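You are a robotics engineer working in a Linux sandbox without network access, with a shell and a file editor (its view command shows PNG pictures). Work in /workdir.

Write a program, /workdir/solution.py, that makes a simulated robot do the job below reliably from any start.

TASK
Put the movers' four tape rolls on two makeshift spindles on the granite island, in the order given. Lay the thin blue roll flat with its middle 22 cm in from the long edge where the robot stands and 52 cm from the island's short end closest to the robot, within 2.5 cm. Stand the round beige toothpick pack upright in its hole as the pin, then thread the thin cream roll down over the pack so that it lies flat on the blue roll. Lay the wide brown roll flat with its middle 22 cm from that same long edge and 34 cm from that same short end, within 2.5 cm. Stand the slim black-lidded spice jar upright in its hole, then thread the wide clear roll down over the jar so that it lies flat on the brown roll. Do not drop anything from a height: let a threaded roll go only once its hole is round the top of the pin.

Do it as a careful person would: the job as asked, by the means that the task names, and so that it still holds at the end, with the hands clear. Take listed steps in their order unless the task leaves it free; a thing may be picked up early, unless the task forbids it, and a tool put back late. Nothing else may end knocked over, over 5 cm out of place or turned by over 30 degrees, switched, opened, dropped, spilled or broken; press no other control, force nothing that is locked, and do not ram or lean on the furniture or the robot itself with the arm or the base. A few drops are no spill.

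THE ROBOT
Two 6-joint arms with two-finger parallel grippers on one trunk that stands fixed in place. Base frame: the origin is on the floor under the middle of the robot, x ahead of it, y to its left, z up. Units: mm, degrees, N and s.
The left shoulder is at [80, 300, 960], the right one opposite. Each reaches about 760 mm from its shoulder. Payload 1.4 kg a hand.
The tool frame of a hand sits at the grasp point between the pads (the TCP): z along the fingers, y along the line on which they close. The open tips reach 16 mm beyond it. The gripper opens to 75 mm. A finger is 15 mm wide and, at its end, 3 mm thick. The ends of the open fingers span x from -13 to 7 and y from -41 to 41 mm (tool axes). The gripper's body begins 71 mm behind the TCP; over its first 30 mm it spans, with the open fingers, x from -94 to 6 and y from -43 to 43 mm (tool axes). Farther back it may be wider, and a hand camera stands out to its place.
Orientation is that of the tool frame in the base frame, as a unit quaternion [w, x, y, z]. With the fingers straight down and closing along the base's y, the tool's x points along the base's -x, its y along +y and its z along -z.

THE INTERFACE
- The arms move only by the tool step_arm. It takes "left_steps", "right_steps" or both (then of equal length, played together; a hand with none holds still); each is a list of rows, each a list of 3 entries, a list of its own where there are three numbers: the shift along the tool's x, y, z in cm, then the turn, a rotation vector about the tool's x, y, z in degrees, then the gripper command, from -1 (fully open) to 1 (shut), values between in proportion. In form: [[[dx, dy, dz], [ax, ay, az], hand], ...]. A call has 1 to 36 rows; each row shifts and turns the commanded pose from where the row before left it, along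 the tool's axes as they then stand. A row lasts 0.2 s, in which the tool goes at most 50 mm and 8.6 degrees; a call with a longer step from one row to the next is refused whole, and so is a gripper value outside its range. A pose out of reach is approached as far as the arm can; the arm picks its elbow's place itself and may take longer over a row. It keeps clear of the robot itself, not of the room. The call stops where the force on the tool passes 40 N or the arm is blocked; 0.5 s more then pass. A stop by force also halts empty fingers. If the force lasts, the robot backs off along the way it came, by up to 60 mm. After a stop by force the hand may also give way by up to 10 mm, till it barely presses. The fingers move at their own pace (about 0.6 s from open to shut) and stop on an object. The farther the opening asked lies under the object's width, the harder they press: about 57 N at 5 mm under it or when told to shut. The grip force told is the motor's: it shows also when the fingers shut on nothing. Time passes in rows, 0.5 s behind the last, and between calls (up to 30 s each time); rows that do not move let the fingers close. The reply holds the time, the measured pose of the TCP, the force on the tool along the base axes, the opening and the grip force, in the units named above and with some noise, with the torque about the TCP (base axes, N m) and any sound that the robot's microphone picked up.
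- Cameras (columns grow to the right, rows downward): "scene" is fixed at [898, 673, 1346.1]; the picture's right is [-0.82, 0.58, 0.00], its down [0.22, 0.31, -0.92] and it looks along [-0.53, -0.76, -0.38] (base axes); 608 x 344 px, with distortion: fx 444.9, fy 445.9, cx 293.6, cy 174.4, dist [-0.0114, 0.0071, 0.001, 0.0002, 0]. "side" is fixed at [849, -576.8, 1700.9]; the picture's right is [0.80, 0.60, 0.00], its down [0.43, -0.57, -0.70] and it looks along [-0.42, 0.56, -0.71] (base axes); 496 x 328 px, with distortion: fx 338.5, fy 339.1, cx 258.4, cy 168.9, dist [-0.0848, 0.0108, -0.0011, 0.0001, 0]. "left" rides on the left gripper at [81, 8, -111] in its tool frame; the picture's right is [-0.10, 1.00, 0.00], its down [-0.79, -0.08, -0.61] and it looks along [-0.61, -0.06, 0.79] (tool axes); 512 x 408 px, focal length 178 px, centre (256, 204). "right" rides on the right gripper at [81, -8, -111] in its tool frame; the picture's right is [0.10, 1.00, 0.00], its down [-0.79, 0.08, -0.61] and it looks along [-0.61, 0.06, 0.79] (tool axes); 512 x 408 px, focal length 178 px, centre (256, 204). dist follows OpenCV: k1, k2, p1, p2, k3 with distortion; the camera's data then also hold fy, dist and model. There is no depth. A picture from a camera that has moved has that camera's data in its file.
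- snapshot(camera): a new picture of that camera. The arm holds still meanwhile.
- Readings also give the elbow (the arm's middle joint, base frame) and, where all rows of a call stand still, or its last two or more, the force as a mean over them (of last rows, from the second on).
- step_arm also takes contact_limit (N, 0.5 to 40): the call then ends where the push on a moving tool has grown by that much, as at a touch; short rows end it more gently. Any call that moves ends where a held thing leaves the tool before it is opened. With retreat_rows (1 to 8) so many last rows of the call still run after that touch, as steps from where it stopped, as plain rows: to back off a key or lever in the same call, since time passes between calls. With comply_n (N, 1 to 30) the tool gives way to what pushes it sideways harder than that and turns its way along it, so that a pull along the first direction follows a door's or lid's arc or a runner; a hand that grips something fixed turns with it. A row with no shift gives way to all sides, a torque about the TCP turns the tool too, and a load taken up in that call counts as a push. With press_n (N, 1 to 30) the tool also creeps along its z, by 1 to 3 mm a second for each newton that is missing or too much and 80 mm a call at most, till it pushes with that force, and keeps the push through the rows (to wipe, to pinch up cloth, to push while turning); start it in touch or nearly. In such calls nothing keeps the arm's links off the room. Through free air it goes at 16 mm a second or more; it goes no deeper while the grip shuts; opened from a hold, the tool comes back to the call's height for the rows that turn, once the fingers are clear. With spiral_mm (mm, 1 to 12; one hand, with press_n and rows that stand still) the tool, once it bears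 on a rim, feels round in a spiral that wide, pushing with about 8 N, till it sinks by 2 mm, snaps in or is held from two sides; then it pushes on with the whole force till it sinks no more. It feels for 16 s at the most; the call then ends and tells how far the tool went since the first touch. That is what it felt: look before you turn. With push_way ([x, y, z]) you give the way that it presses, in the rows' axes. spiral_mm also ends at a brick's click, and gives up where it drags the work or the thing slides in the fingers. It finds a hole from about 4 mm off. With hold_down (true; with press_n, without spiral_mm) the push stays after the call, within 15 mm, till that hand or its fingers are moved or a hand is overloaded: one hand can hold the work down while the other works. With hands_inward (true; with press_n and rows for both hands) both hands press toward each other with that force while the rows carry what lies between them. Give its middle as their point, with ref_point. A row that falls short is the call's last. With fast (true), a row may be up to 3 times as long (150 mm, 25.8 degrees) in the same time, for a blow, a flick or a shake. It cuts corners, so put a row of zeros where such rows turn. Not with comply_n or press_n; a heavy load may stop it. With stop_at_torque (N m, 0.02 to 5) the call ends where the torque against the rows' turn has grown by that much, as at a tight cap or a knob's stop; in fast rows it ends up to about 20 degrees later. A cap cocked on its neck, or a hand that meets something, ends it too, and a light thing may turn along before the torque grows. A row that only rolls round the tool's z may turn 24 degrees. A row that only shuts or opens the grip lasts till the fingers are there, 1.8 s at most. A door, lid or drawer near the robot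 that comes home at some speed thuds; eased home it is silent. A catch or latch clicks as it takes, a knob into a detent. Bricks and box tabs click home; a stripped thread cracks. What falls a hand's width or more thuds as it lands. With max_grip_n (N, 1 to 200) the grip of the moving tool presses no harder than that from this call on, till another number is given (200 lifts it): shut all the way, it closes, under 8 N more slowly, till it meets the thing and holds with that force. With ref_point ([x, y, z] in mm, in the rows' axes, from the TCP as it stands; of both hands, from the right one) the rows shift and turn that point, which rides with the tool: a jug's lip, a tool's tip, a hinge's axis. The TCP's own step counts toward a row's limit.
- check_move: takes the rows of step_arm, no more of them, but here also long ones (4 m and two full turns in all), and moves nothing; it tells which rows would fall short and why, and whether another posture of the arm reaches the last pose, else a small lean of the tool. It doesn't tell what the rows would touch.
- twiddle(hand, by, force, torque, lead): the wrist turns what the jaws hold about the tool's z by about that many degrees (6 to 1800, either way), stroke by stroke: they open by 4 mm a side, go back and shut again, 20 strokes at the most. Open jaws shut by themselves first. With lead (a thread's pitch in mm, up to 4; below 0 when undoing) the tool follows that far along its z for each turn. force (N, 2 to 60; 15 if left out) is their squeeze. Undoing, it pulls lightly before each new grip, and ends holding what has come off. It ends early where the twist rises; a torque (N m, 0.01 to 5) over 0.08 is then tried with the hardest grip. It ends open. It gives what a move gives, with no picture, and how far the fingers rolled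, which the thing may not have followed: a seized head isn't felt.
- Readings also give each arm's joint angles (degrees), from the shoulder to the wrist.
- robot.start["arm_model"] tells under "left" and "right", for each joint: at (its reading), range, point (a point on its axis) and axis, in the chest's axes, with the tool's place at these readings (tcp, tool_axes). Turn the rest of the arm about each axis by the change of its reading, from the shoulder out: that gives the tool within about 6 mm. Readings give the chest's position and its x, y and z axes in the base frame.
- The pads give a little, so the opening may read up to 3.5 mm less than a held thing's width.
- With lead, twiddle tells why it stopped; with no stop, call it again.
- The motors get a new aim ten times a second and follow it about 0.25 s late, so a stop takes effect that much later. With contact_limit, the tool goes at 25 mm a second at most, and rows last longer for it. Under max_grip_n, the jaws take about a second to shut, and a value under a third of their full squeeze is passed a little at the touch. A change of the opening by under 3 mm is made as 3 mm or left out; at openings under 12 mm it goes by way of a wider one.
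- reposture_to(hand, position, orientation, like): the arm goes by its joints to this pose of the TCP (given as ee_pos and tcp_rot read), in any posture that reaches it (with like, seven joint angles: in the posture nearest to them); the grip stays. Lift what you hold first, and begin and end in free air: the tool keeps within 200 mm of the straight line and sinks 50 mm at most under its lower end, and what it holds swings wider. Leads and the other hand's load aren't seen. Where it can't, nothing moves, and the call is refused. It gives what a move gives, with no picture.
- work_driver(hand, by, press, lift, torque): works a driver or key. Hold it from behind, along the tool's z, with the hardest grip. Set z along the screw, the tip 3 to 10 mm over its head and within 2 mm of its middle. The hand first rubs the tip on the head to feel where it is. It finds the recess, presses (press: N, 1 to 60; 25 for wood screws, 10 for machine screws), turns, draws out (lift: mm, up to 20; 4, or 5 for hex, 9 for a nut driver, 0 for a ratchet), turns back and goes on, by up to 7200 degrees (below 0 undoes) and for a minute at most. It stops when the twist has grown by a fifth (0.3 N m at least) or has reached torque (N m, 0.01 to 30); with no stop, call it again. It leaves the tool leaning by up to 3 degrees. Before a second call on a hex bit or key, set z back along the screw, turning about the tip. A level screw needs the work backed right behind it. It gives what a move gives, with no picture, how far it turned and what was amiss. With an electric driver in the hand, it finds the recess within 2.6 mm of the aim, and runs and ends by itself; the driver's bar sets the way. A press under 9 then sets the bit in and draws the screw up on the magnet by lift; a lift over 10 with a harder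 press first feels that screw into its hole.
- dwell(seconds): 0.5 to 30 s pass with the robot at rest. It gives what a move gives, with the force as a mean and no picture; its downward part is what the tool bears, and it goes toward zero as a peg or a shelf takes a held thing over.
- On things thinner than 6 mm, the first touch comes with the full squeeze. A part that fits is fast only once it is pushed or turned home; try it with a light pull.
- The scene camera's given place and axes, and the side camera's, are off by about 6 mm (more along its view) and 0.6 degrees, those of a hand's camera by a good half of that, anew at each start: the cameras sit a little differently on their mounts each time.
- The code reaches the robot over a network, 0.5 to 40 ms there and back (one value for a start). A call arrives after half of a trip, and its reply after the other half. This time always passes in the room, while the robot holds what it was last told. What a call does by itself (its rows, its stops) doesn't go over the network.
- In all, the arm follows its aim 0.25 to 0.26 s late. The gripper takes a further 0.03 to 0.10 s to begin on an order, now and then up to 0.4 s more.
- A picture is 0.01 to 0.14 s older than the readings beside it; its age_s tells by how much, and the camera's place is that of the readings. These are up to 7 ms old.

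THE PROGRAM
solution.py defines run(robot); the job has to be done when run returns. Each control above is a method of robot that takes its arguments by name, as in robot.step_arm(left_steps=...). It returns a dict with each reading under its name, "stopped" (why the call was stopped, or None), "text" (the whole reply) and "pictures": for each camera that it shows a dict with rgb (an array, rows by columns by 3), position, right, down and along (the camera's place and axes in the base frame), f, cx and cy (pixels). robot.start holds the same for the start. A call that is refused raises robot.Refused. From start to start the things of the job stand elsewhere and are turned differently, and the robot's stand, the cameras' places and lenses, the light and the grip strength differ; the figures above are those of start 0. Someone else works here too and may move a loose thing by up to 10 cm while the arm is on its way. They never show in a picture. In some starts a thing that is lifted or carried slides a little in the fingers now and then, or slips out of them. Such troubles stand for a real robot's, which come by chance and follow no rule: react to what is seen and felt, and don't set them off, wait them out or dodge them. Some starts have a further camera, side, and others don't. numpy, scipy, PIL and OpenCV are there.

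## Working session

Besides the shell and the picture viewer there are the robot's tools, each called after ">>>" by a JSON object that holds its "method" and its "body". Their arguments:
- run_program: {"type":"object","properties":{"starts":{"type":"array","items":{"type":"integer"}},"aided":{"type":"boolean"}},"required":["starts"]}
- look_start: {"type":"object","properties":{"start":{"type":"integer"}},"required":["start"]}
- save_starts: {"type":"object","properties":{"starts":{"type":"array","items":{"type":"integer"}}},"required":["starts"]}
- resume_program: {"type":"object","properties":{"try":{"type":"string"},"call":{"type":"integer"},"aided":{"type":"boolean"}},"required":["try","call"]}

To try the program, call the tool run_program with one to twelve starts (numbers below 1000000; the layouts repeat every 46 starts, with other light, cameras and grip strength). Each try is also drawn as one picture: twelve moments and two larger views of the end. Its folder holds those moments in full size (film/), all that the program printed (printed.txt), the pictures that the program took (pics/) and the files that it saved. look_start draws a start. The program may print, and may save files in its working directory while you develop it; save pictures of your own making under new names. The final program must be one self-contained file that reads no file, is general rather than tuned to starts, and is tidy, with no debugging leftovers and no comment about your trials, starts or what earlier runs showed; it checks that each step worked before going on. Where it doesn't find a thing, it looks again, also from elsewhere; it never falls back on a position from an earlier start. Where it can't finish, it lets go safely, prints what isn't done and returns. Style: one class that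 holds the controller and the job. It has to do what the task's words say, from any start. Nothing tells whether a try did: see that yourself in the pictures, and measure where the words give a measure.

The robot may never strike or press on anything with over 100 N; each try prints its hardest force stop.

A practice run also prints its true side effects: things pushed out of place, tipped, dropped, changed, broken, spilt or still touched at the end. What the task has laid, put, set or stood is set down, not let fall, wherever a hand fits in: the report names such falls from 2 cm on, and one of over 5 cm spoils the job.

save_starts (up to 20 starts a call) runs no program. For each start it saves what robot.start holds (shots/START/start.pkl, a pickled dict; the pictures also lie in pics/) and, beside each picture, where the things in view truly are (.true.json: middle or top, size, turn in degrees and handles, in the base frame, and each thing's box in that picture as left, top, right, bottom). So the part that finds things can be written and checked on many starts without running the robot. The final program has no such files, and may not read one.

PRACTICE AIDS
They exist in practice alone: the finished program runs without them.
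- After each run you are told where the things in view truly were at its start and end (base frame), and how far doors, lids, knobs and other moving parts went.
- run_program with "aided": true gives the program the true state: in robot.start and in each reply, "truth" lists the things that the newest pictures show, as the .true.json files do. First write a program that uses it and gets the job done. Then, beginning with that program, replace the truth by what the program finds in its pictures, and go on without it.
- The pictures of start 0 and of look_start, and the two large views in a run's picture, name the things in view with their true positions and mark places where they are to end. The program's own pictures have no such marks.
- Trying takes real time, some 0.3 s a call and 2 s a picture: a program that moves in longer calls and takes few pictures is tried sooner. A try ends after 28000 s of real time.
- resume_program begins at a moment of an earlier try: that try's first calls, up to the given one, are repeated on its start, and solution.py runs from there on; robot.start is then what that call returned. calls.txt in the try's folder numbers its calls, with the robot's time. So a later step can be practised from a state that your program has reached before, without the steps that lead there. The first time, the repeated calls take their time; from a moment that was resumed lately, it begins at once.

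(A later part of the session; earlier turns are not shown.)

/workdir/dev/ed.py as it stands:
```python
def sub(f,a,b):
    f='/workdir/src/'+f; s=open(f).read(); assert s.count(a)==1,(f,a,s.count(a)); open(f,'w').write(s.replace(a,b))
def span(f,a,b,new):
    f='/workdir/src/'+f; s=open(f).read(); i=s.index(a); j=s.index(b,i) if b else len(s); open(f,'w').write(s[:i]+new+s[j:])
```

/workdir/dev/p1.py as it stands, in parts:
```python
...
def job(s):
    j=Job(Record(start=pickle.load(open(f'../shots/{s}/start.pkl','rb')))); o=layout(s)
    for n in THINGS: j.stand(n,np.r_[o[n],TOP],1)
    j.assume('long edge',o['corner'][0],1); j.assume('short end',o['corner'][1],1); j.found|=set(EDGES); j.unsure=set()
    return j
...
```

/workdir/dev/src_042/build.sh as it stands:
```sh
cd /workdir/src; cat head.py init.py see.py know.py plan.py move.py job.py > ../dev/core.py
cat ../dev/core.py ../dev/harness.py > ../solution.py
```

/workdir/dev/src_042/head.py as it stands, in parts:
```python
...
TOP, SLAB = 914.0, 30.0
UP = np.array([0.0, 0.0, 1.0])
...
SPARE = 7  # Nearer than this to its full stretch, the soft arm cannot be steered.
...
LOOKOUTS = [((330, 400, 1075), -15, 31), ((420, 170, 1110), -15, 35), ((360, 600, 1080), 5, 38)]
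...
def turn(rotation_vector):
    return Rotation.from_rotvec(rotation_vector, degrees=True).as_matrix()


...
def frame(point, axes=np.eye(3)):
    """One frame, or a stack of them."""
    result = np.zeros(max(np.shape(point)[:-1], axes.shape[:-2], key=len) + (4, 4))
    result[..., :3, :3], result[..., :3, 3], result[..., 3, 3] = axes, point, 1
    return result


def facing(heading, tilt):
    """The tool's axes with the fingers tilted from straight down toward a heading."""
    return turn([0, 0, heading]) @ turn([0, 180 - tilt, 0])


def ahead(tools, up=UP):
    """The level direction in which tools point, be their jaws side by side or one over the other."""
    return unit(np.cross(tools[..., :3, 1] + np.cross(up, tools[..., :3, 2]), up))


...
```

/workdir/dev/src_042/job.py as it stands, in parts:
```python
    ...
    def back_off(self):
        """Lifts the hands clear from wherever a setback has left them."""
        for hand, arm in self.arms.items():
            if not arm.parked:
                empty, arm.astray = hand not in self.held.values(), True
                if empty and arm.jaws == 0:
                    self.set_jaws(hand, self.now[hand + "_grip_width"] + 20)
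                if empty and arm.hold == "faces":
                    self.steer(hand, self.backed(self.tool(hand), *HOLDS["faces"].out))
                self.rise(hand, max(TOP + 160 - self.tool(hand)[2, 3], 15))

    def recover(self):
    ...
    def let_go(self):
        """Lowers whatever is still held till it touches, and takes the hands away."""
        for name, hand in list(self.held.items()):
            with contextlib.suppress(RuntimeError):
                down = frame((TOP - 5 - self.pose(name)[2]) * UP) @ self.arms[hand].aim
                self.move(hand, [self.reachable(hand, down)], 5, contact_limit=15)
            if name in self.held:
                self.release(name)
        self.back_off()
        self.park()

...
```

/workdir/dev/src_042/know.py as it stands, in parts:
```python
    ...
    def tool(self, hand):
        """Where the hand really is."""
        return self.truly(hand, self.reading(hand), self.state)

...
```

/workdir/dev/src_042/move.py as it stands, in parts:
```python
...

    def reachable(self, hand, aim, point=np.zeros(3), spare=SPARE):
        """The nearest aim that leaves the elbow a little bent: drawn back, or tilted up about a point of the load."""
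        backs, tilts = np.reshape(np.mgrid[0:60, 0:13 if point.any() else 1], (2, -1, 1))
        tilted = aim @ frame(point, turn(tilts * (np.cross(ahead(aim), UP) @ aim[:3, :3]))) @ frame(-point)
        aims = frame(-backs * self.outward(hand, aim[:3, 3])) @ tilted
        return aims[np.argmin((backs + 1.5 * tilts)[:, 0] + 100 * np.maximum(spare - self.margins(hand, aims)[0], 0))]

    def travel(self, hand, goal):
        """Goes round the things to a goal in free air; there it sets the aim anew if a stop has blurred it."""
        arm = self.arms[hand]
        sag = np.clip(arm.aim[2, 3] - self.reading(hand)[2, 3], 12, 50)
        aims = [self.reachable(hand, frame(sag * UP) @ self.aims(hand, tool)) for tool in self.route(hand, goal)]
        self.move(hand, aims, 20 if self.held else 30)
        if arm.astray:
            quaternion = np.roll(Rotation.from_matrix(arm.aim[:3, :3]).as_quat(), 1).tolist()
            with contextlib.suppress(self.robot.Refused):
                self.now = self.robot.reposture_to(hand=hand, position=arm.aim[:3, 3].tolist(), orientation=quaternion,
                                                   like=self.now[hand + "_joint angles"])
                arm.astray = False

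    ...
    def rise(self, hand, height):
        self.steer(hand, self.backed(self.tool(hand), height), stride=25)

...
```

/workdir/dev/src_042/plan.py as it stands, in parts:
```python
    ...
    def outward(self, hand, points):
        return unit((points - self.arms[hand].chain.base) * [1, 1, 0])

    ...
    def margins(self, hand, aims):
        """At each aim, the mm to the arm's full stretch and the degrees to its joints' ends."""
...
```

```bash
cd /workdir/src; PYTHONPATH=../dev python - <<'E'
from ed import *
span('move.py','    def reachable(','    def travel(','''    def reachable(self, hand, aim, point=np.zeros(3), spare=SPARE):
        """The nearest aim that keeps elbow and wrist off their ends: drawn back, or tilted up about a point."""
        backs, tilts = np.reshape(np.mgrid[0:60, 0:13], (2, -1, 1))
        tilted = aim @ frame(point, turn(tilts * (np.cross(ahead(aim), UP) @ aim[:3, :3]))) @ frame(-point)
        aims = frame(-backs * self.outward(hand, aim[:3, 3])) @ tilted
        stretch, degrees = self.margins(hand, aims)
        return aims[np.argmin((backs + (1.5 if point.any() else 12) * tilts)[:, 0]
                              + 100 * np.maximum(spare - stretch, 0) + 20 * np.maximum(2.5 - degrees, 0))]

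''')
sub('job.py','''                self.rise(hand, max(TOP + 160 - self.tool(hand)[2, 3], 15))
''','''                with contextlib.suppress(RuntimeError):
                    self.rise(hand, max(TOP + 160 - self.tool(hand)[2, 3], 15))
''')
E
sh build.sh; cd ../dev; export OMP_NUM_THREADS=1; cat > q4.py <<'E'
from p1 import *
np.set_printoptions(precision=1,suppress=True)
j=job(38)
for z in (1100,1114,1126,1150,1200):
  for tilt in (14,20,23,30):
    a=frame([394,170,z],facing(-25,tilt)); r=j.reachable('left',a)
    print(z,tilt,np.round(j.margins('left',a),1),'->',r[:3,3]-a[:3,3],np.degrees(np.arccos(-r[2,2])).round(1),np.round(j.margins('left',r),1))
for x in (740,760,780):
  for tilt in (50,70,86):
    a=frame([x,170,1010],facing(-10,tilt)); r=j.reachable('left',a)
    print(x,tilt,np.round(j.margins('left',a),1),'->',r[:3,3]-a[:3,3],np.degrees(np.arccos(-r[2,2])).round(1),np.round(j.margins('left',r),1))
for p,h,t in LOOKOUTS:
    a=frame(np.add(p,[0,0,12]),facing(h,t)); print(j.margins('left',a))
E
python q4.py
```

```text
1100 14 [ 14.5 -10.3] -> [-0.9  0.4  0. ] 21.0 [36.5  2.5]
1100 20 [32.8  0.7] -> [-0.9  0.4  0. ] 21.0 [36.5  2.5]
1100 23 [42.3  5.6] -> [0. 0. 0.] 23.0 [42.3  5.6]
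1100 30 [65.8 16.4] -> [0. 0. 0.] 30.0 [65.8 16.4]
1114 14 [  3.7 -18.2] -> [0. 0. 0.] 24.0 [34.3  2.9]
1114 20 [21.7 -4.2] -> [0. 0. 0.] 24.0 [34.3  2.9]
1114 23 [31.1  1.2] -> [0. 0. 0.] 24.0 [34.3  2.9]
1114 30 [54.2 12.6] -> [0. 0. 0.] 30.0 [54.2 12.6]
1126 14 [ -5.6 -26. ] -> [-1.9  0.7  0. ] 26.0 [32.1  2.5]
1126 20 [12.  -9.4] -> [-1.9  0.7  0. ] 26.0 [32.1  2.5]
1126 23 [21.3 -3.2] -> [-1.9  0.7  0. ] 26.0 [32.1  2.5]
1126 30 [44.2  9.1] -> [0. 0. 0.] 30.0 [44.2  9.1]
1150 14 [-24.7 -27.6] -> [-40.1  15.6   0. ] 26.0 [32.8 -2.9]
1150 20 [ -7.5 -23.7] -> [0. 0. 0.] 31.0 [27.2  2.9]
1150 23 [  1.5 -17.1] -> [0. 0. 0.] 31.0 [27.2  2.9]
1150 30 [23.9  1. ] -> [0. 0. 0.] 31.0 [27.2  2.9]
1200 14 [-65.6 -30.6] -> [-55.   21.4   0. ] 26.0 [ -5.  -28.1]
1200 20 [-49.4 -26.5] -> [-55.   21.4   0. ] 32.0 [ 12.  -11.6]
1200 23 [-40.8 -24.5] -> [-49.4  19.2   0. ] 35.0 [18.8 -5.8]
1200 30 [-19.4 -19.7] -> [0. 0. 0.] 41.0 [17.5  3.4]
740 50 [-52.6  11.8] -> [-57.   10.9   0. ] 52.0 [ 7.8 31.7]
740 70 [23.1 46.2] -> [0. 0. 0.] 70.0 [23.1 46.2]
740 86 [66.7 62.3] -> [0. 0. 0.] 86.0 [66.7 62.3]
760 50 [-70.5  11.8] -> [-58.   10.8   0. ] 56.0 [ 7.4 31.2]
760 70 [ 4.6 27.1] -> [-2.9  0.5  0. ] 70.0 [ 7.4 31.3]
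760 86 [47.6 61.4] -> [0. 0. 0.] 86.0 [47.6 61.4]
780 50 [-88.6  11.8] -> [-56.1  10.1   0. ] 61.0 [ 7.3 31. ]
780 70 [-13.9  11.8] -> [-22.6   4.1   0. ] 70.0 [ 7.8 31.7]
780 86 [28.5 50. ] -> [0. 0. 0.] 86.0 [28.5 50. ]
(np.float64(104.61485639968168), np.float64(13.108915416095869))
(np.float64(51.50378719615736), np.float64(17.28184297403729))
(np.float64(38.08519754732572), np.float64(14.61520698221635))
```

>>> {"method": "run_program", "body": {"starts": [38,84,130,176,41,53], "aided": true}}

```text
start 38: the program ran to its end; ended at 345 s after 351 calls; force stops 0; side effects: none; picture: runs/043_start38/film.png
truly, at the start (base frame, mm): masking tape roll middle [510.0, -186.0, 926.0], turned -86.0 degrees; near corner of the island top [540.0, 0.0, 914.0], turned -90.0 degrees; toothpick pack middle [700.0, -203.0, 947.0], turned -90.0 degrees; masking tape roll middle [620.0, -313.0, 926.0], turned -90.0 degrees; packing tape roll middle [424.0, 134.0, 938.0], turned 173.0 degrees; paprika jar middle [767.0, -13.0, 964.0], turned -91.0 degrees; packing tape roll middle [569.0, 306.0, 938.0], turned 39.0 degrees; cutlery top drawer middle [599.0, 90.0, 769.0], slid to 0.0 (shut 0.0, open 430.0); toddler drawer middle [597.0, -610.0, 768.0], slid to 0.0 (shut 0.0, open 430.0)
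truly, at the end (base frame, mm): masking tape roll middle [605.0, -84.0, 926.0], turned -69.0 degrees; near corner of the island top [540.0, 0.0, 914.0], turned -90.0 degrees; toothpick pack middle [607.0, -87.0, 947.0], turned -79.0 degrees; masking tape roll middle [604.0, -84.0, 950.0], turned -64.0 degrees; packing tape roll middle [606.0, 92.0, 938.0], turned 173.0 degrees; paprika jar middle [611.0, 95.0, 964.0], turned -117.0 degrees; packing tape roll middle [612.0, 91.0, 986.0], turned 7.0 degrees; drinking glass middle [720.0, -500.0, 969.0], turned -90.0 degrees
truly, parts that move: cutlery top drawer slides from 0 (shut) to 430 (open) mm: 0 at the start, 0 to 0 on the way, 0 at the end; toddler drawer slides from 0 (shut) to 430 (open) mm: 0 at the start, 0 to 0 on the way, 0 at the end; cutlery second drawer slides from 0 (shut) to 430 (open) mm: 0 at the start, 0 to 0 on the way, 0 at the end; wipes tub lid turns from 0 (shut) to 110 (open) degrees: -0 at the start, -0 to -0 on the way, -0 at the end
PICK jar left cost 161 t
Both spindles are done.
VERDICT mask(5,6,12) mask(4,6,36) toot(7,3,33) pack(6,2,24) pack(12,1,72) papr(11,5,50)

start 84: the program ran to its end; ended at 470 s after 449 calls; force stops 0; side effects: none; picture: runs/043_start84/film.png
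truly, at the start (base frame, mm): masking tape roll middle [510.0, -186.0, 926.0], turned -86.0 degrees; near corner of the island top [540.0, 0.0, 914.0], turned -90.0 degrees; toothpick pack middle [700.0, -203.0, 947.0], turned -90.0 degrees; masking tape roll middle [620.0, -313.0, 926.0], turned -90.0 degrees; packing tape roll middle [424.0, 134.0, 938.0], turned 173.0 degrees; paprika jar middle [767.0, -13.0, 964.0], turned -91.0 degrees; packing tape roll middle [569.0, 306.0, 938.0], turned 39.0 degrees; cutlery top drawer middle [599.0, 90.0, 769.0], slid to 0.0 (shut 0.0, open 430.0); toddler drawer middle [597.0, -610.0, 768.0], slid to 0.0 (shut 0.0, open 430.0)
truly, at the end (base frame, mm): masking tape roll middle [601.0, -91.0, 926.0], turned -78.0 degrees; near corner of the island top [540.0, 0.0, 914.0], turned -90.0 degrees; toothpick pack middle [601.0, -92.0, 947.0], turned -77.0 degrees; masking tape roll middle [600.0, -88.0, 950.0], turned -61.0 degrees; packing tape roll middle [604.0, 87.0, 938.0], turned 179.0 degrees; paprika jar middle [605.0, 89.0, 964.0], turned -106.0 degrees; packing tape roll middle [607.0, 87.0, 986.0], turned 7.0 degrees; drinking glass middle [720.0, -500.0, 969.0], turned -90.0 degrees; drinking glass middle [730.0, -600.0, 969.0], turned -90.0 degrees; toddler drawer middle [597.0, -610.0, 768.0], slid to 0.0 (shut 0.0, open 430.0)
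truly, parts that move: cutlery top drawer slides from 0 (shut) to 430 (open) mm: 0 at the start, 0 to 0 on the way, 0 at the end; toddler drawer slides from 0 (shut) to 430 (open) mm: 0 at the start, 0 to 0 on the way, 0 at the end; cutlery second drawer slides from 0 (shut) to 430 (open) mm: 0 at the start, 0 to 0 on the way, 0 at the end; wipes tub lid turns from 0 (shut) to 110 (open) degrees: -0 at the start, -0 to -0 on the way, -0 at the end
PICK jar left cost 161 t
Setback: the fingers do not get round the jar
Both spindles are done.
VERDICT mask(1,-1,12) mask(0,2,36) toot(1,-2,33) pack(4,-3,24) pack(7,-3,72) papr(5,-1,50)

start 130: the program ran to its end; ended at 371 s after 376 calls; force stops 0; side effects: none; picture: runs/043_start130/film.png
truly, at the start (base frame, mm): masking tape roll middle [510.0, -186.0, 926.0], turned -86.0 degrees; near corner of the island top [540.0, 0.0, 914.0], turned -90.0 degrees; toothpick pack middle [700.0, -203.0, 947.0], turned -90.0 degrees; masking tape roll middle [620.0, -313.0, 926.0], turned -90.0 degrees; packing tape roll middle [424.0, 134.0, 938.0], turned 173.0 degrees; paprika jar middle [767.0, -13.0, 964.0], turned -91.0 degrees; packing tape roll middle [569.0, 306.0, 938.0], turned 39.0 degrees; cutlery top drawer middle [599.0, 90.0, 769.0], slid to 0.0 (shut 0.0, open 430.0); toddler drawer middle [597.0, -610.0, 768.0], slid to 0.0 (shut 0.0, open 430.0)
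truly, at the end (base frame, mm): masking tape roll middle [601.0, -93.0, 926.0], turned -79.0 degrees; near corner of the island top [540.0, 0.0, 914.0], turned -90.0 degrees; toothpick pack middle [605.0, -93.0, 947.0], turned -76.0 degrees; masking tape roll middle [607.0, -88.0, 950.0], turned -70.0 degrees; packing tape roll middle [603.0, 86.0, 938.0], turned 178.0 degrees; paprika jar middle [606.0, 86.0, 964.0], turned -118.0 degrees; packing tape roll middle [593.0, 89.0, 986.0], turned 6.0 degrees; drinking glass middle [720.0, -500.0, 969.0], turned -90.0 degrees
truly, parts that move: cutlery top drawer slides from 0 (shut) to 430 (open) mm: 0 at the start, 0 to 0 on the way, 0 at the end; toddler drawer slides from 0 (shut) to 430 (open) mm: 0 at the start, 0 to 0 on the way, 0 at the end; cutlery second drawer slides from 0 (shut) to 430 (open) mm: 0 at the start, 0 to 0 on the way, 0 at the end; wipes tub lid turns from 0 (shut) to 110 (open) degrees: -0 at the start, -0 to -0 on the way, -0 at the end
PICK jar left cost 171 t
Both spindles are done.
VERDICT mask(1,-3,12) mask(7,2,36) toot(5,-3,33) pack(3,-4,24) pack(-7,-1,72) papr(6,-4,50)

start 176: the program ran to its end; ended at 362 s after 358 calls; force stops 0; side effects: none; picture: runs/043_start176/film.png
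truly, at the start (base frame, mm): masking tape roll middle [510.0, -186.0, 926.0], turned -86.0 degrees; near corner of the island top [540.0, 0.0, 914.0], turned -90.0 degrees; toothpick pack middle [700.0, -203.0, 947.0], turned -90.0 degrees; masking tape roll middle [620.0, -313.0, 926.0], turned -90.0 degrees; packing tape roll middle [424.0, 134.0, 938.0], turned 173.0 degrees; paprika jar middle [767.0, -13.0, 964.0], turned -91.0 degrees; packing tape roll middle [569.0, 306.0, 938.0], turned 39.0 degrees; cutlery top drawer middle [599.0, 90.0, 769.0], slid to 0.0 (shut 0.0, open 430.0); toddler drawer middle [597.0, -610.0, 768.0], slid to 0.0 (shut 0.0, open 430.0)
truly, at the end (base frame, mm): masking tape roll middle [602.0, -89.0, 926.0], turned -76.0 degrees; near corner of the island top [540.0, 0.0, 914.0], turned -90.0 degrees; toothpick pack middle [604.0, -92.0, 947.0], turned -78.0 degrees; masking tape roll middle [605.0, -90.0, 950.0], turned -69.0 degrees; packing tape roll middle [607.0, 87.0, 938.0], turned 178.0 degrees; paprika jar middle [612.0, 88.0, 964.0], turned -118.0 degrees; packing tape roll middle [612.0, 86.0, 986.0], turned 7.0 degrees; drinking glass middle [720.0, -500.0, 969.0], turned -90.0 degrees
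truly, parts that move: cutlery top drawer slides from 0 (shut) to 430 (open) mm: 0 at the start, 0 to 0 on the way, 0 at the end; toddler drawer slides from 0 (shut) to 430 (open) mm: 0 at the start, 0 to 0 on the way, 0 at the end; cutlery second drawer slides from 0 (shut) to 430 (open) mm: 0 at the start, 0 to 0 on the way, 0 at the end; wipes tub lid turns from 0 (shut) to 110 (open) degrees: -0 at the start, -0 to -0 on the way, -0 at the end
PICK jar left cost 138 t
Both spindles are done.
VERDICT mask(2,1,12) mask(5,0,36) toot(4,-2,33) pack(7,-3,24) pack(12,-4,72) papr(12,-2,50)

start 41: the program ran to its end; ended at 342 s after 347 calls; force stops 0; side effects: none; picture: runs/043_start41/film.png
truly, at the start (base frame, mm): masking tape roll middle [470.0, -131.0, 926.0], turned 78.0 degrees; near corner of the island top [540.0, 0.0, 914.0], turned -90.0 degrees; toothpick pack middle [754.0, -160.0, 947.0], turned -90.0 degrees; masking tape roll middle [674.0, -270.0, 926.0], turned -90.0 degrees; packing tape roll middle [493.0, 110.0, 938.0], turned 78.0 degrees; paprika jar middle [782.0, 45.0, 964.0], turned 8.0 degrees; packing tape roll middle [541.0, 260.0, 938.0], turned 28.0 degrees; cutlery top drawer middle [599.0, 90.0, 769.0], slid to 0.0 (shut 0.0, open 430.0); toddler drawer middle [597.0, -610.0, 768.0], slid to 0.0 (shut 0.0, open 430.0)
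truly, at the end (base frame, mm): masking tape roll middle [604.0, -94.0, 926.0], turned 77.0 degrees; near corner of the island top [540.0, 0.0, 914.0], turned -90.0 degrees; toothpick pack middle [608.0, -98.0, 947.0], turned -81.0 degrees; masking tape roll middle [606.0, -94.0, 950.0], turned -69.0 degrees; packing tape roll middle [603.0, 88.0, 938.0], turned 79.0 degrees; paprika jar middle [605.0, 84.0, 964.0], turned 37.0 degrees; packing tape roll middle [604.0, 79.0, 986.0], turned 4.0 degrees; drinking glass middle [720.0, -500.0, 969.0], turned -90.0 degrees
truly, parts that move: cutlery top drawer slides from 0 (shut) to 430 (open) mm: 0 at the start, 0 to 0 on the way, 0 at the end; toddler drawer slides from 0 (shut) to 430 (open) mm: 0 at the start, 0 to 0 on the way, 0 at the end; cutlery second drawer slides from 0 (shut) to 430 (open) mm: 0 at the start, 0 to 0 on the way, 0 at the end; wipes tub lid turns from 0 (shut) to 110 (open) degrees: -0 at the start, -0 to -0 on the way, -0 at the end
PICK jar left cost 149 t
Both spindles are done.
VERDICT mask(4,-4,12) mask(6,-4,36) toot(8,-8,33) pack(3,-2,24) pack(4,-11,72) papr(5,-6,50)

start 53: the program ran to its end; ended at 510 s after 485 calls; force stops 0; side effects: none; picture: runs/043_start53/film.png
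truly, at the start (base frame, mm): masking tape roll middle [502.0, -157.0, 926.0], turned 6.0 degrees; near corner of the island top [540.0, 0.0, 914.0], turned -90.0 degrees; toothpick pack middle [700.0, -116.0, 947.0], turned -90.0 degrees; masking tape roll middle [614.0, -304.0, 926.0], turned -146.0 degrees; packing tape roll middle [598.0, 192.0, 938.0], turned -91.0 degrees; paprika jar middle [829.0, 267.0, 964.0], turned -116.0 degrees; packing tape roll middle [620.0, 314.0, 938.0], turned -90.0 degrees; cutlery top drawer middle [599.0, 90.0, 769.0], slid to 0.0 (shut 0.0, open 430.0); toddler drawer middle [597.0, -610.0, 768.0], slid to 0.0 (shut 0.0, open 430.0)
truly, at the end (base frame, mm): masking tape roll middle [600.0, -93.0, 926.0], turned 6.0 degrees; near corner of the island top [540.0, 0.0, 914.0], turned -90.0 degrees; toothpick pack middle [603.0, -97.0, 947.0], turned -95.0 degrees; masking tape roll middle [603.0, -92.0, 950.0], turned -125.0 degrees; packing tape roll middle [604.0, 85.0, 938.0], turned -102.0 degrees; paprika jar middle [602.0, 86.0, 964.0], turned -137.0 degrees; packing tape roll middle [598.0, 83.0, 986.0], turned -126.0 degrees; drinking glass middle [720.0, -500.0, 969.0], turned -90.0 degrees
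truly, parts that move: cutlery top drawer slides from 0 (shut) to 430 (open) mm: 0 at the start, 0 to 0 on the way, 0 at the end; toddler drawer slides from 0 (shut) to 430 (open) mm: 0 at the start, 0 to 0 on the way, 0 at the end; wipes tub lid turns from 0 (shut) to 110 (open) degrees: -0 at the start, -0 to -0 on the way, -0 at the end; cutlery second drawer slides from 0 (shut) to 430 (open) mm: 0 at the start, 0 to 0 on the way, 0 at the end
PICK clear left cost 217
  REPLY 230 {'stopped': None, 'clock': 240.5, 'left hand out of reach, approached as far as the arm can': "row 1 (row 1: the arm can't take that pose from this posture; short by 0.0 mm and 4.0 degrees)"}
PICK clear left cost 192
PICK clear left cost 40 
  REPLY 474 {'stopped': None, 'clock': 498.6, 'left hand out of reach, approached as far as the arm can': "row 1 (row 1: the arm can't take that pose from this posture; short by 0.0 mm and 4.0 degrees)"}
Both spindles are done.
VERDICT mask(0,-3,12) mask(3,-2,36) toot(3,-7,33) pack(4,-5,24) pack(-2,-7,72) papr(2,-4,50)
```

View /workdir/runs/043_start84/film.png

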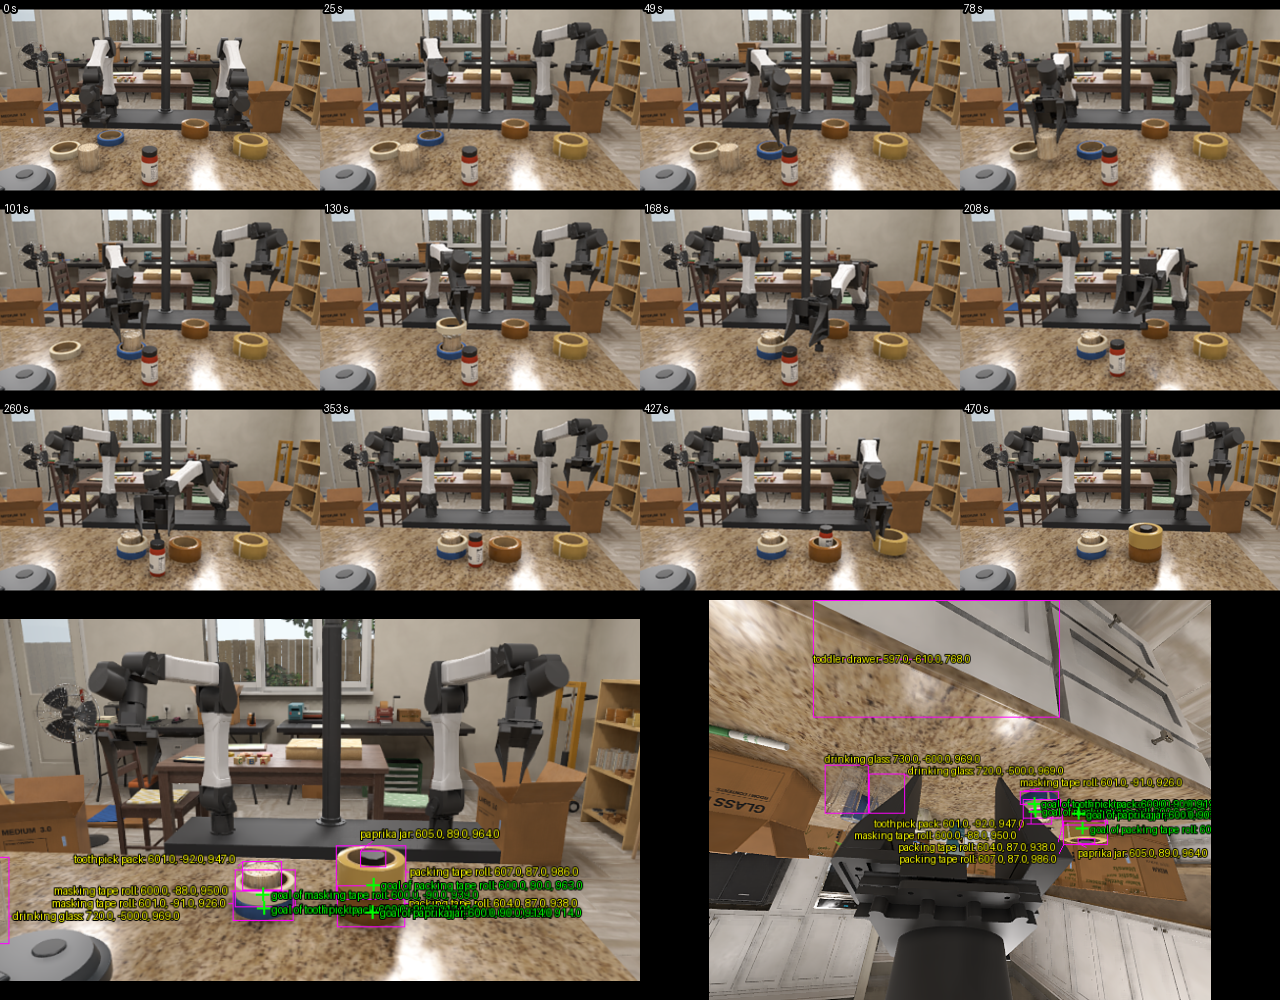

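```bash
cd /workdir; cp -r src dev/src_043; cat src/see.py; grep -E "PICK|CLOSE|Setback|LIES" runs/043_start84/notes.txt | cut -c1-200
```

```text
    # ---- Pictures

    def develop(self, camera, picture):
        """Turns a picture into maps of how much each pixel looks like each paint."""
        rgb, centre = np.asarray(picture["rgb"]), np.array([picture["cx"], picture["cy"]], float)
        focal = picture["f"]
        if picture.get("dist") is not None:
            lens = lambda fy: np.array([[focal, 0, centre[0]], [0, fy, centre[1]], [0, 0, 1]])
            maps = cv2.initUndistortRectifyMap(lens(picture["fy"]), np.array(picture["dist"], float), None,
                                               lens(focal), rgb.shape[1::-1], cv2.CV_32FC1)
            rgb = cv2.remap(rgb, *maps, cv2.INTER_CUBIC)
        view = Record(camera=camera, focal=focal, centre=centre, told=self.camera_frame(picture), missed=set(),
                      usable=np.pad(np.ones(np.array(rgb.shape[:2]) - 4, bool), 2))
        red, green, blue = np.log(rgb.astype(np.float32) + 12).transpose(2, 0, 1)
        warmth = green - blue
        colour = np.dstack([(red + 2 * green + blue) / 4, warmth, red - green - 0.55 * warmth])
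        fingers = np.zeros(rgb.shape[:2], np.uint8)
        if camera in HANDS:
            view.tool = view.told @ np.linalg.inv(self.arms[camera].mount)
            self.drift(camera, view.tool)
            for outline in self.fingers(camera):
                pixels = project(view, outline - self.arms[camera].mount_error).round().astype(np.int32)
                cv2.fillConvexPoly(fingers, cv2.convexHull(pixels), 1)
            fingers[int(pixels[6, 1]):] = 1
            fingers = cv2.dilate(fingers, np.ones((5, 5), np.uint8))
        place = self.placed(view, self.state)
        top = np.dstack(np.broadcast_arrays(*np.ogrid[390:900:8, -550:170:8], TOP)).reshape(-1, 3)
        top = (top - place[:3, 3]) @ place[:3, :3]
        bare = (view.usable & (fingers == 0))[cells(view, top)]
        bare[bare] = self.scenery(self.poses(view), top[bare])[1] == NOTHING
        stone = blur(colour, 0.8)[cells(view, top[bare])]
        if camera in self.granite:
            stone = stone[abs(stone[:, 1] - self.granite[camera][1] + 0.03) < 0.13]
        if len(stone) > 150:
            warmest = np.argsort(stone[:, 1])[int(0.6 * len(stone)):int(0.95 * len(stone))]
            self.granite[camera] = np.median(stone[warmest], 0) - UNGLARED
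        view.colour = colour - self.granite.get(camera, np.median(colour, (0, 1)))
        smooth = blur(view.colour, 0.7)
        grey = (smooth[..., 0] < -0.3) & (abs(smooth[..., 1] + 0.2) < 0.16) & (abs(smooth[..., 2]) < 0.08)
        view.usable &= cv2.dilate(fingers & grey, np.ones((5, 5), np.uint8)) == 0
        view.paints = self.paint_maps([*smooth.transpose(2, 0, 1), self.stripes(view, place[2, :3])])
        return view

    @staticmethod
    def camera_frame(picture):
        axes = np.array([picture["right"], picture["down"], picture["along"]]).T
        return frame(picture["position"], Rotation.from_matrix(axes).as_matrix())

    @staticmethod
    def stripes(view, up):
        """Log ratio of the contrast across the upright direction to that along it."""
        rows, columns = np.indices(view.usable.shape)
        angle = np.arctan2(up[1] - (rows - view.centre[1]) / view.focal * up[2],
                           up[0] - (columns - view.centre[0]) / view.focal * up[2]).astype(np.float32)
        dx, dy = (cv2.Scharr(view.colour[..., 0].copy(), -1, *order) / 32 for order in ((1, 0), (0, 1)))
        across, along = dx * np.sin(angle) - dy * np.cos(angle), dx * np.cos(angle) + dy * np.sin(angle)
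        return np.log((blur(abs(across), 1.8) + 0.002) / (blur(abs(along), 1.8) + 0.002))

    @staticmethod
    def paint_maps(features):
        density = np.array([(1 + sum(((x - m) / s) ** 2 for x, m, s in zip(features, mean, spread)) / 12) ** -8
                            / (34 * float(np.prod(spread))) for mean, spread in PAINTS.values()])
        stone = density[0] + 0.25 * density[1] + 0.1 * density[2]
        warm = np.exp(-((features[1] - 0.03) / 0.13) ** 4 - (features[2] / 0.07) ** 4)
        return np.concatenate([density / (density + stone + 0.5), [warm, 0 * warm]])

    def fingers(self, hand):
        """Both fingers' outlines in the frame of the hand's camera, as it is told."""
        mount = self.arms[hand].mount
        outline = FINGER + [0, self.now[hand + "_grip_width"] / 2, 0]
        return [(outline * [1, side, 1] - mount[:3, 3]) @ mount[:3, :3] for side in (1, -1)]

    def calibrate(self, view):
        """Finds from the fingers' outline how the camera really sits on its hand."""
        steps = np.linspace(0.1, 0.9, 6)[:, None, None]
        points, outward = [], []
        for side, outline in zip((1, -1), self.fingers(view.camera)):
            runs = np.diff(outline[:6], axis=0)
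            points.append(outline[:5] + steps * runs)
            outward.append(unit(side * np.cross(runs, points[-1])[..., :2]))
        points, outward = np.reshape(points, (-1, 3)), np.reshape(outward, (-1, 2))
        light = np.minimum(view.colour[..., 0], -0.3)

        def contrast(_, errors, gap):
            pixels = project(view, points - errors[:, None])
            return 2 * (sample(light, pixels + gap * outward) - sample(light, pixels - gap * outward)).mean(1)

        rough = climb(lambda *args: contrast(*args, 3), np.zeros(3), 9 * np.eye(3), 3, self.rng)
        self.arms[view.camera].mount_error = climb(lambda *args: contrast(*args, 1), rough, 4 * np.eye(3), 5, self.rng)

    # ---- Fitting one thing in one picture; poses are in the camera's frame

    @staticmethod
    def scenery(poses, rays):
        """Depth and paint of the first thing on each ray."""
        depth, paint = np.full(len(rays), np.inf), np.full(len(rays), NOTHING)
        for name, pose in poses.items():
            own_depth, own_paint = cast(name, pose, rays)
            paint, depth = np.where(own_depth < depth, own_paint, paint), np.minimum(own_depth, depth)
        return depth, paint

    def patch(self, name, pose, others):
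        """Points on the thing and beside it, with the paint that they should and should not show."""
        if name in EDGES:
            points, normals = self.outline(name, pose, others)[:2]
            sides = np.array([-0.025, -0.008, 0.008, 0.025])
            on = np.repeat(sides < 0, len(points)) / 120
            return Record(points=np.vstack([points + side * points[:, 2:] * normals for side in sides]),
                          paint=np.full(len(on), STONE), on=on, off=on[::-1])
        shape, axis = THINGS[name], unit(pose[3:])
        middle = pose[:3] + axis * shape.height / 2
        across = unit(np.cross(axis, middle))
        upward = unit(np.cross(middle, across))
        tall = shape.height / 2 * abs(axis @ upward) + shape.radius * abs(axis @ unit(middle))
        count = np.arange(520)
        spots = (2 * np.c_[count / len(count), count * 0.618034 % 1] - 1) * [shape.radius + 10, tall + 10] * 1.15
        rays = middle + spots @ [across, upward]
        depth, paint = cast(name, pose, rays)
        on, cover = np.isfinite(depth), self.scenery(others, rays)[0]
        if not on.any():
            return Record(points=rays, paint=paint, on=0.0 * count, off=0.0 * count)
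        weight = on / np.sqrt(np.bincount(paint)[paint]) * TELLING[paint]
        gaps, nearest = KDTree(spots[on]).query(spots[~on])
        paint[~on] = paint[on][nearest]
        off = np.zeros(len(rays))
        off[~on] = np.exp(-gaps / 12) * TELLING[paint[~on]]
        return Record(points=rays * np.where(on, depth, 1)[:, None], paint=paint,
                      on=weight / weight.sum() * (depth < cover), off=off / (off.sum() + 1e-9) * np.isinf(cover))

    @staticmethod
    def rate(view, patch, pose, tries):
        """How well the picture shows the patch when its thing is moved from the pose to each try (up to 1)."""
        arms, leans = patch.points - pose[:3], (tries[:, 3:] - pose[3:])[..., None]
        turns = np.eye(3) + leans * pose[3:] - pose[3:, None] * leans.transpose(0, 2, 1)
        rows, columns = cells(view, (turns @ arms.T + tries[:, :3, None]).astype(np.float32).transpose(0, 2, 1))
        usable = view.usable[rows, columns]
        match = view.paints[patch.paint, rows, columns] * usable
        on, off = (match @ weight / (0.7 * (usable @ weight) + 0.3) for weight in (patch.on, patch.off))
        return on - off

    def outline(self, name, pose, others):
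        """The thing's visible edges: points, normals, the paints behind and ahead, the length each stands for."""
        foot, axis = pose[:3], unit(pose[3:])
        if name in EDGES:
            points = foot + np.linspace(-0.92, 0.92, 60)[:, None] * np.linalg.norm(EDGES[name][0]) * axis
            points = points[self.scenery(others, points)[1] == NOTHING]
            return (points, unit(np.cross(axis, points)), *(np.full(len(points), x) for x in (STONE, NOTHING, 6)))
        across = unit(np.cross(axis, foot))
        toward = np.cross(axis, across)
        angles = (np.arange(40)[:, None] + 0.5) * np.pi / 20
        ring, tubes = np.cos(angles) * toward + np.sin(angles) * across, THINGS[name].tubes
        circles = {(radius, height) for tube in tubes for radius in tube[:2] if radius for height in tube[2:4]}
        parts = [(foot + radius * ring + height * axis, np.cross(axis, ring), radius * np.pi / 20)
                 for radius, height in sorted(circles)]
        for (radius, _, bottom, top, *_), side in itertools.product(tubes, (1, -1)):
            near = min(radius / max(-foot @ toward, 1e-6), 1)
            rim = foot + radius * (near * toward + side * np.sqrt(1 - near ** 2) * across)
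            heights = np.arange(bottom + 2, top, 4)[:, None]
            parts.append((rim + heights * axis, np.tile(axis, (len(heights), 1)), 4))
        points, runs = (np.vstack([part[i] for part in parts]) for i in (0, 1))
        normals = np.cross(runs, unit(points))
        lengths = np.concatenate([np.full(len(part[0]), part[2]) for part in parts]) * np.linalg.norm(normals, axis=1)
        normals = unit(normals)
        depth, paint = self.scenery({**others, name: pose}, np.vstack([points - 0.3 * normals, points + 0.3 * normals]))
        behind, ahead = paint.reshape(2, -1)
        seen = (behind != ahead) & ((1 - depth.reshape(2, -1).min(0)) * np.linalg.norm(points, axis=1) < 7)
        return points[seen], normals[seen], behind[seen], ahead[seen], lengths[seen]

    @staticmethod
    def trace(view, points, normals, behind, ahead, reach):
        """For each edge point: how many pixels along its normal the picture has that edge, and how clearly."""
        way, steps = unit(normals[:, :2]), np.arange(-reach - 2, reach + 2.1, 0.5)
        lines = project(view, points)[:, None] + steps[:, None] * way[:, None]
        colour = sum(sample(view.colour, lines + shift * way[:, None, ::-1] * [1, -1]) for shift in (-1.3, 0, 1.3)) / 3
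        slope = np.linalg.norm((colour[:, 6:-2] - colour[:, 2:-6]) * [1, 2, 3], axis=2)
        columns, rows = np.clip(lines + 0.5, 0, np.array(view.usable.shape[::-1]) - 1).astype(int).transpose(2, 0, 1)
        change = view.paints[ahead[:, None], rows, columns] - view.paints[behind[:, None], rows, columns]
        steps = steps[4:-4]
        strength = slope / (slope + 0.15) * np.clip(0.15 + change[:, 8:] - change[:, :-8], 0.02, 1)
        each, best = np.arange(len(points)), (strength * np.exp(-0.5 * (steps / reach) ** 2)).argmax(1)
        nearby = np.clip(best[:, None] + np.arange(-3, 4), 0, len(steps) - 1)
        peak = slope[each[:, None], nearby] ** 4 + 1e-12
        offset = (peak * steps[nearby]).sum(1) / peak.sum(1)
        return offset, np.minimum(3 * strength[each, best], 1), view.usable[rows, columns][:, 3:-3].all(1)

    def snap(self, view, name, start, spread, others):
        """Draws a pose onto the picture's edges; gives it with its covariance and the share of edges that fit."""
        pose, prior, known, fitting = start, np.linalg.inv(2 * spread), 0, 0
        for reach in (4, 3, 2, 2):
            points, normals, behind, ahead, lengths = self.outline(name, pose, others)
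            if len(points) < 6:
                break
            offset, clarity, usable = self.trace(view, points, normals, behind, ahead, reach)
            scale = view.focal / np.maximum(points[:, 2], 5)
            shift = normals * (scale / np.maximum(np.linalg.norm(normals[:, :2], axis=1), 0.1))[:, None]
            arms = points - pose[:3]
            rows = np.c_[shift, shift * (arms @ pose[3:])[:, None] - (shift @ pose[3:])[:, None] * arms]
            share = np.minimum(lengths * scale / 6, 1) * usable
            step = np.zeros(6)
            for _ in range(4):
                agreement = clarity / (1 + ((offset - rows @ step) / (0.3 * reach + 0.3)) ** 2) ** 2
                known = rows.T @ (rows * (share * (agreement + 0.03))[:, None])
                step = np.linalg.solve(known + prior, rows.T @ (share * agreement * offset) + prior @ (start - pose))
            pose, fitting = pose + step, share @ agreement / (share.sum() + 1)
            pose[3:] = unit(pose[3:])
        return pose, np.linalg.inv(known + prior / 100), fitting

    def fit(self, view, name, start, spread, others):
        """The thing's pose near `start`, first by its colours and then by its edges."""
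        score = lambda pose, tries: self.rate(view, self.patch(name, pose, others), pose, tries)
        pose = climb(score, start, spread, 4, self.rng)
        pose, noise, fitting = self.snap(view, name, pose, spread, others)
        colours = score(pose, pose[None])[0]
        return Record(pose=pose, noise=noise, colours=colours, edges=fitting, quality=(colours + fitting) / 2)

    def scan(self, view, name, spots, others):
        """The best looking places for the upright thing among spots on the top."""
        eye = np.linalg.inv(self.placed(view, self.state))
        poses = np.c_[spots @ eye[:3, :3].T + eye[:3, 3], np.tile(eye[:3, 2], (len(spots), 1))]
        poses, spots = (array[view.usable[cells(view, poses[:, :3])] & (poses[:, 2] > 60)] for array in (poses, spots))
        blocks, scores = spots[:, :2] // 80 @ [1, 100], np.zeros(len(spots))
        for block in np.unique(blocks):
            inside = poses[blocks == block]
            scores[blocks == block] = self.rate(view, self.patch(name, inside.mean(0), others), inside.mean(0), inside)
        found = []
        while len(found) < 3 and scores.size and scores.max() > 0.12:
            found.append(spots[scores.argmax()])
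            scores[np.linalg.norm(spots - found[-1], axis=1) < 50] = 0
        return found
PICK blue right cost 11 tilt 44 off [-14.4  40.2  22.6] at [ 510.7 -183.1  913.9] to [603.3 -88.2 914. ] wall aside False t=12.3 call 8
  CLOSE past 11.8 plan 22.6 44.0 true 23.0 44.7
  LIES blue [-0.6  0.3  0. ] True
PICK pack right cost 14 tilt 60 off [ 0.  0. 53.] at [ 701.9 -200.6  914.1] to [603.  -88.8 914. ] body aside False t=53.6 call 50
  CLOSE past 13.5 plan 53.0 60.0 true 54.2 60.3
  LIES pack [-3.5  0.2  0. ] True
PICK cream right cost 11 tilt 47 off [-3.2 42.6 22.1] at [ 623.  -310.4  914. ] to [600.  -88.8 938. ] wall aside False t=105.3 call 103
  CLOSE past 13.1 plan 21.6 50.0 true 23.0 50.5
  LIES cream [-0.8  2.8  0. ] True
PICK jar left cost 161 tilt 86 off [ 0.   0.  92.6] at [769.4 -11.6 914.1] to [] body aside True t=150.3 call 149
  CLOSE past -1.2 plan 92.6 86.0 true 97.6 88.8
  LIES jar [ 289.9 -129.9   -0.1] False
PICK brown left cost 9 tilt 41 off [15.6 41.8 44. ] at [425.3 137.7 913.9] to [604.4  89.3 914. ] wall aside False t=209.1 call 200
  CLOSE past 11.3 plan 44.0 41.0 true 44.3 41.4
  LIES brown [ 2.4 -1.7  0. ] True
PICK jar left cost 42 tilt 82 off [ 0.   0.  91.9] at [718.2   9.3 915.8] to [606.7  87.1 914. ] body aside False t=251.1 call 243
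Setback: the fingers do not get round the jar
PICK jar right cost 54 tilt 86 off [ 0.   0.  92.6] at [720.7   8.2 916.1] to [606.7  87.1 914. ] body aside False t=288.1 call 283
  CLOSE past 6.9 plan 92.6 86.0 true 96.3 87.5
  LIES jar [ 66.7 -91.3  -0.7] False
PICK jar left cost 16 tilt 74 off [ 0.   0.  90.5] at [673.5  -4.2 913.3] to [606.7  87.1 914. ] body aside False t=348.8 call 332
  CLOSE past 14.6 plan 90.2 72.0 true 92.1 72.3
  LIES jar [-1.4  1.1  0. ] True
PICK clear left cost 11 tilt 53 off [ -1.9 -44.5  42. ] at [572.  308.6 914.1] to [603.8  89.8 962. ] wall aside False t=405.6 call 385
  CLOSE past 13.0 plan 42.0 53.0 true 42.6 53.3
  LIES clear [ 1.4 -1.7  0. ] True
```

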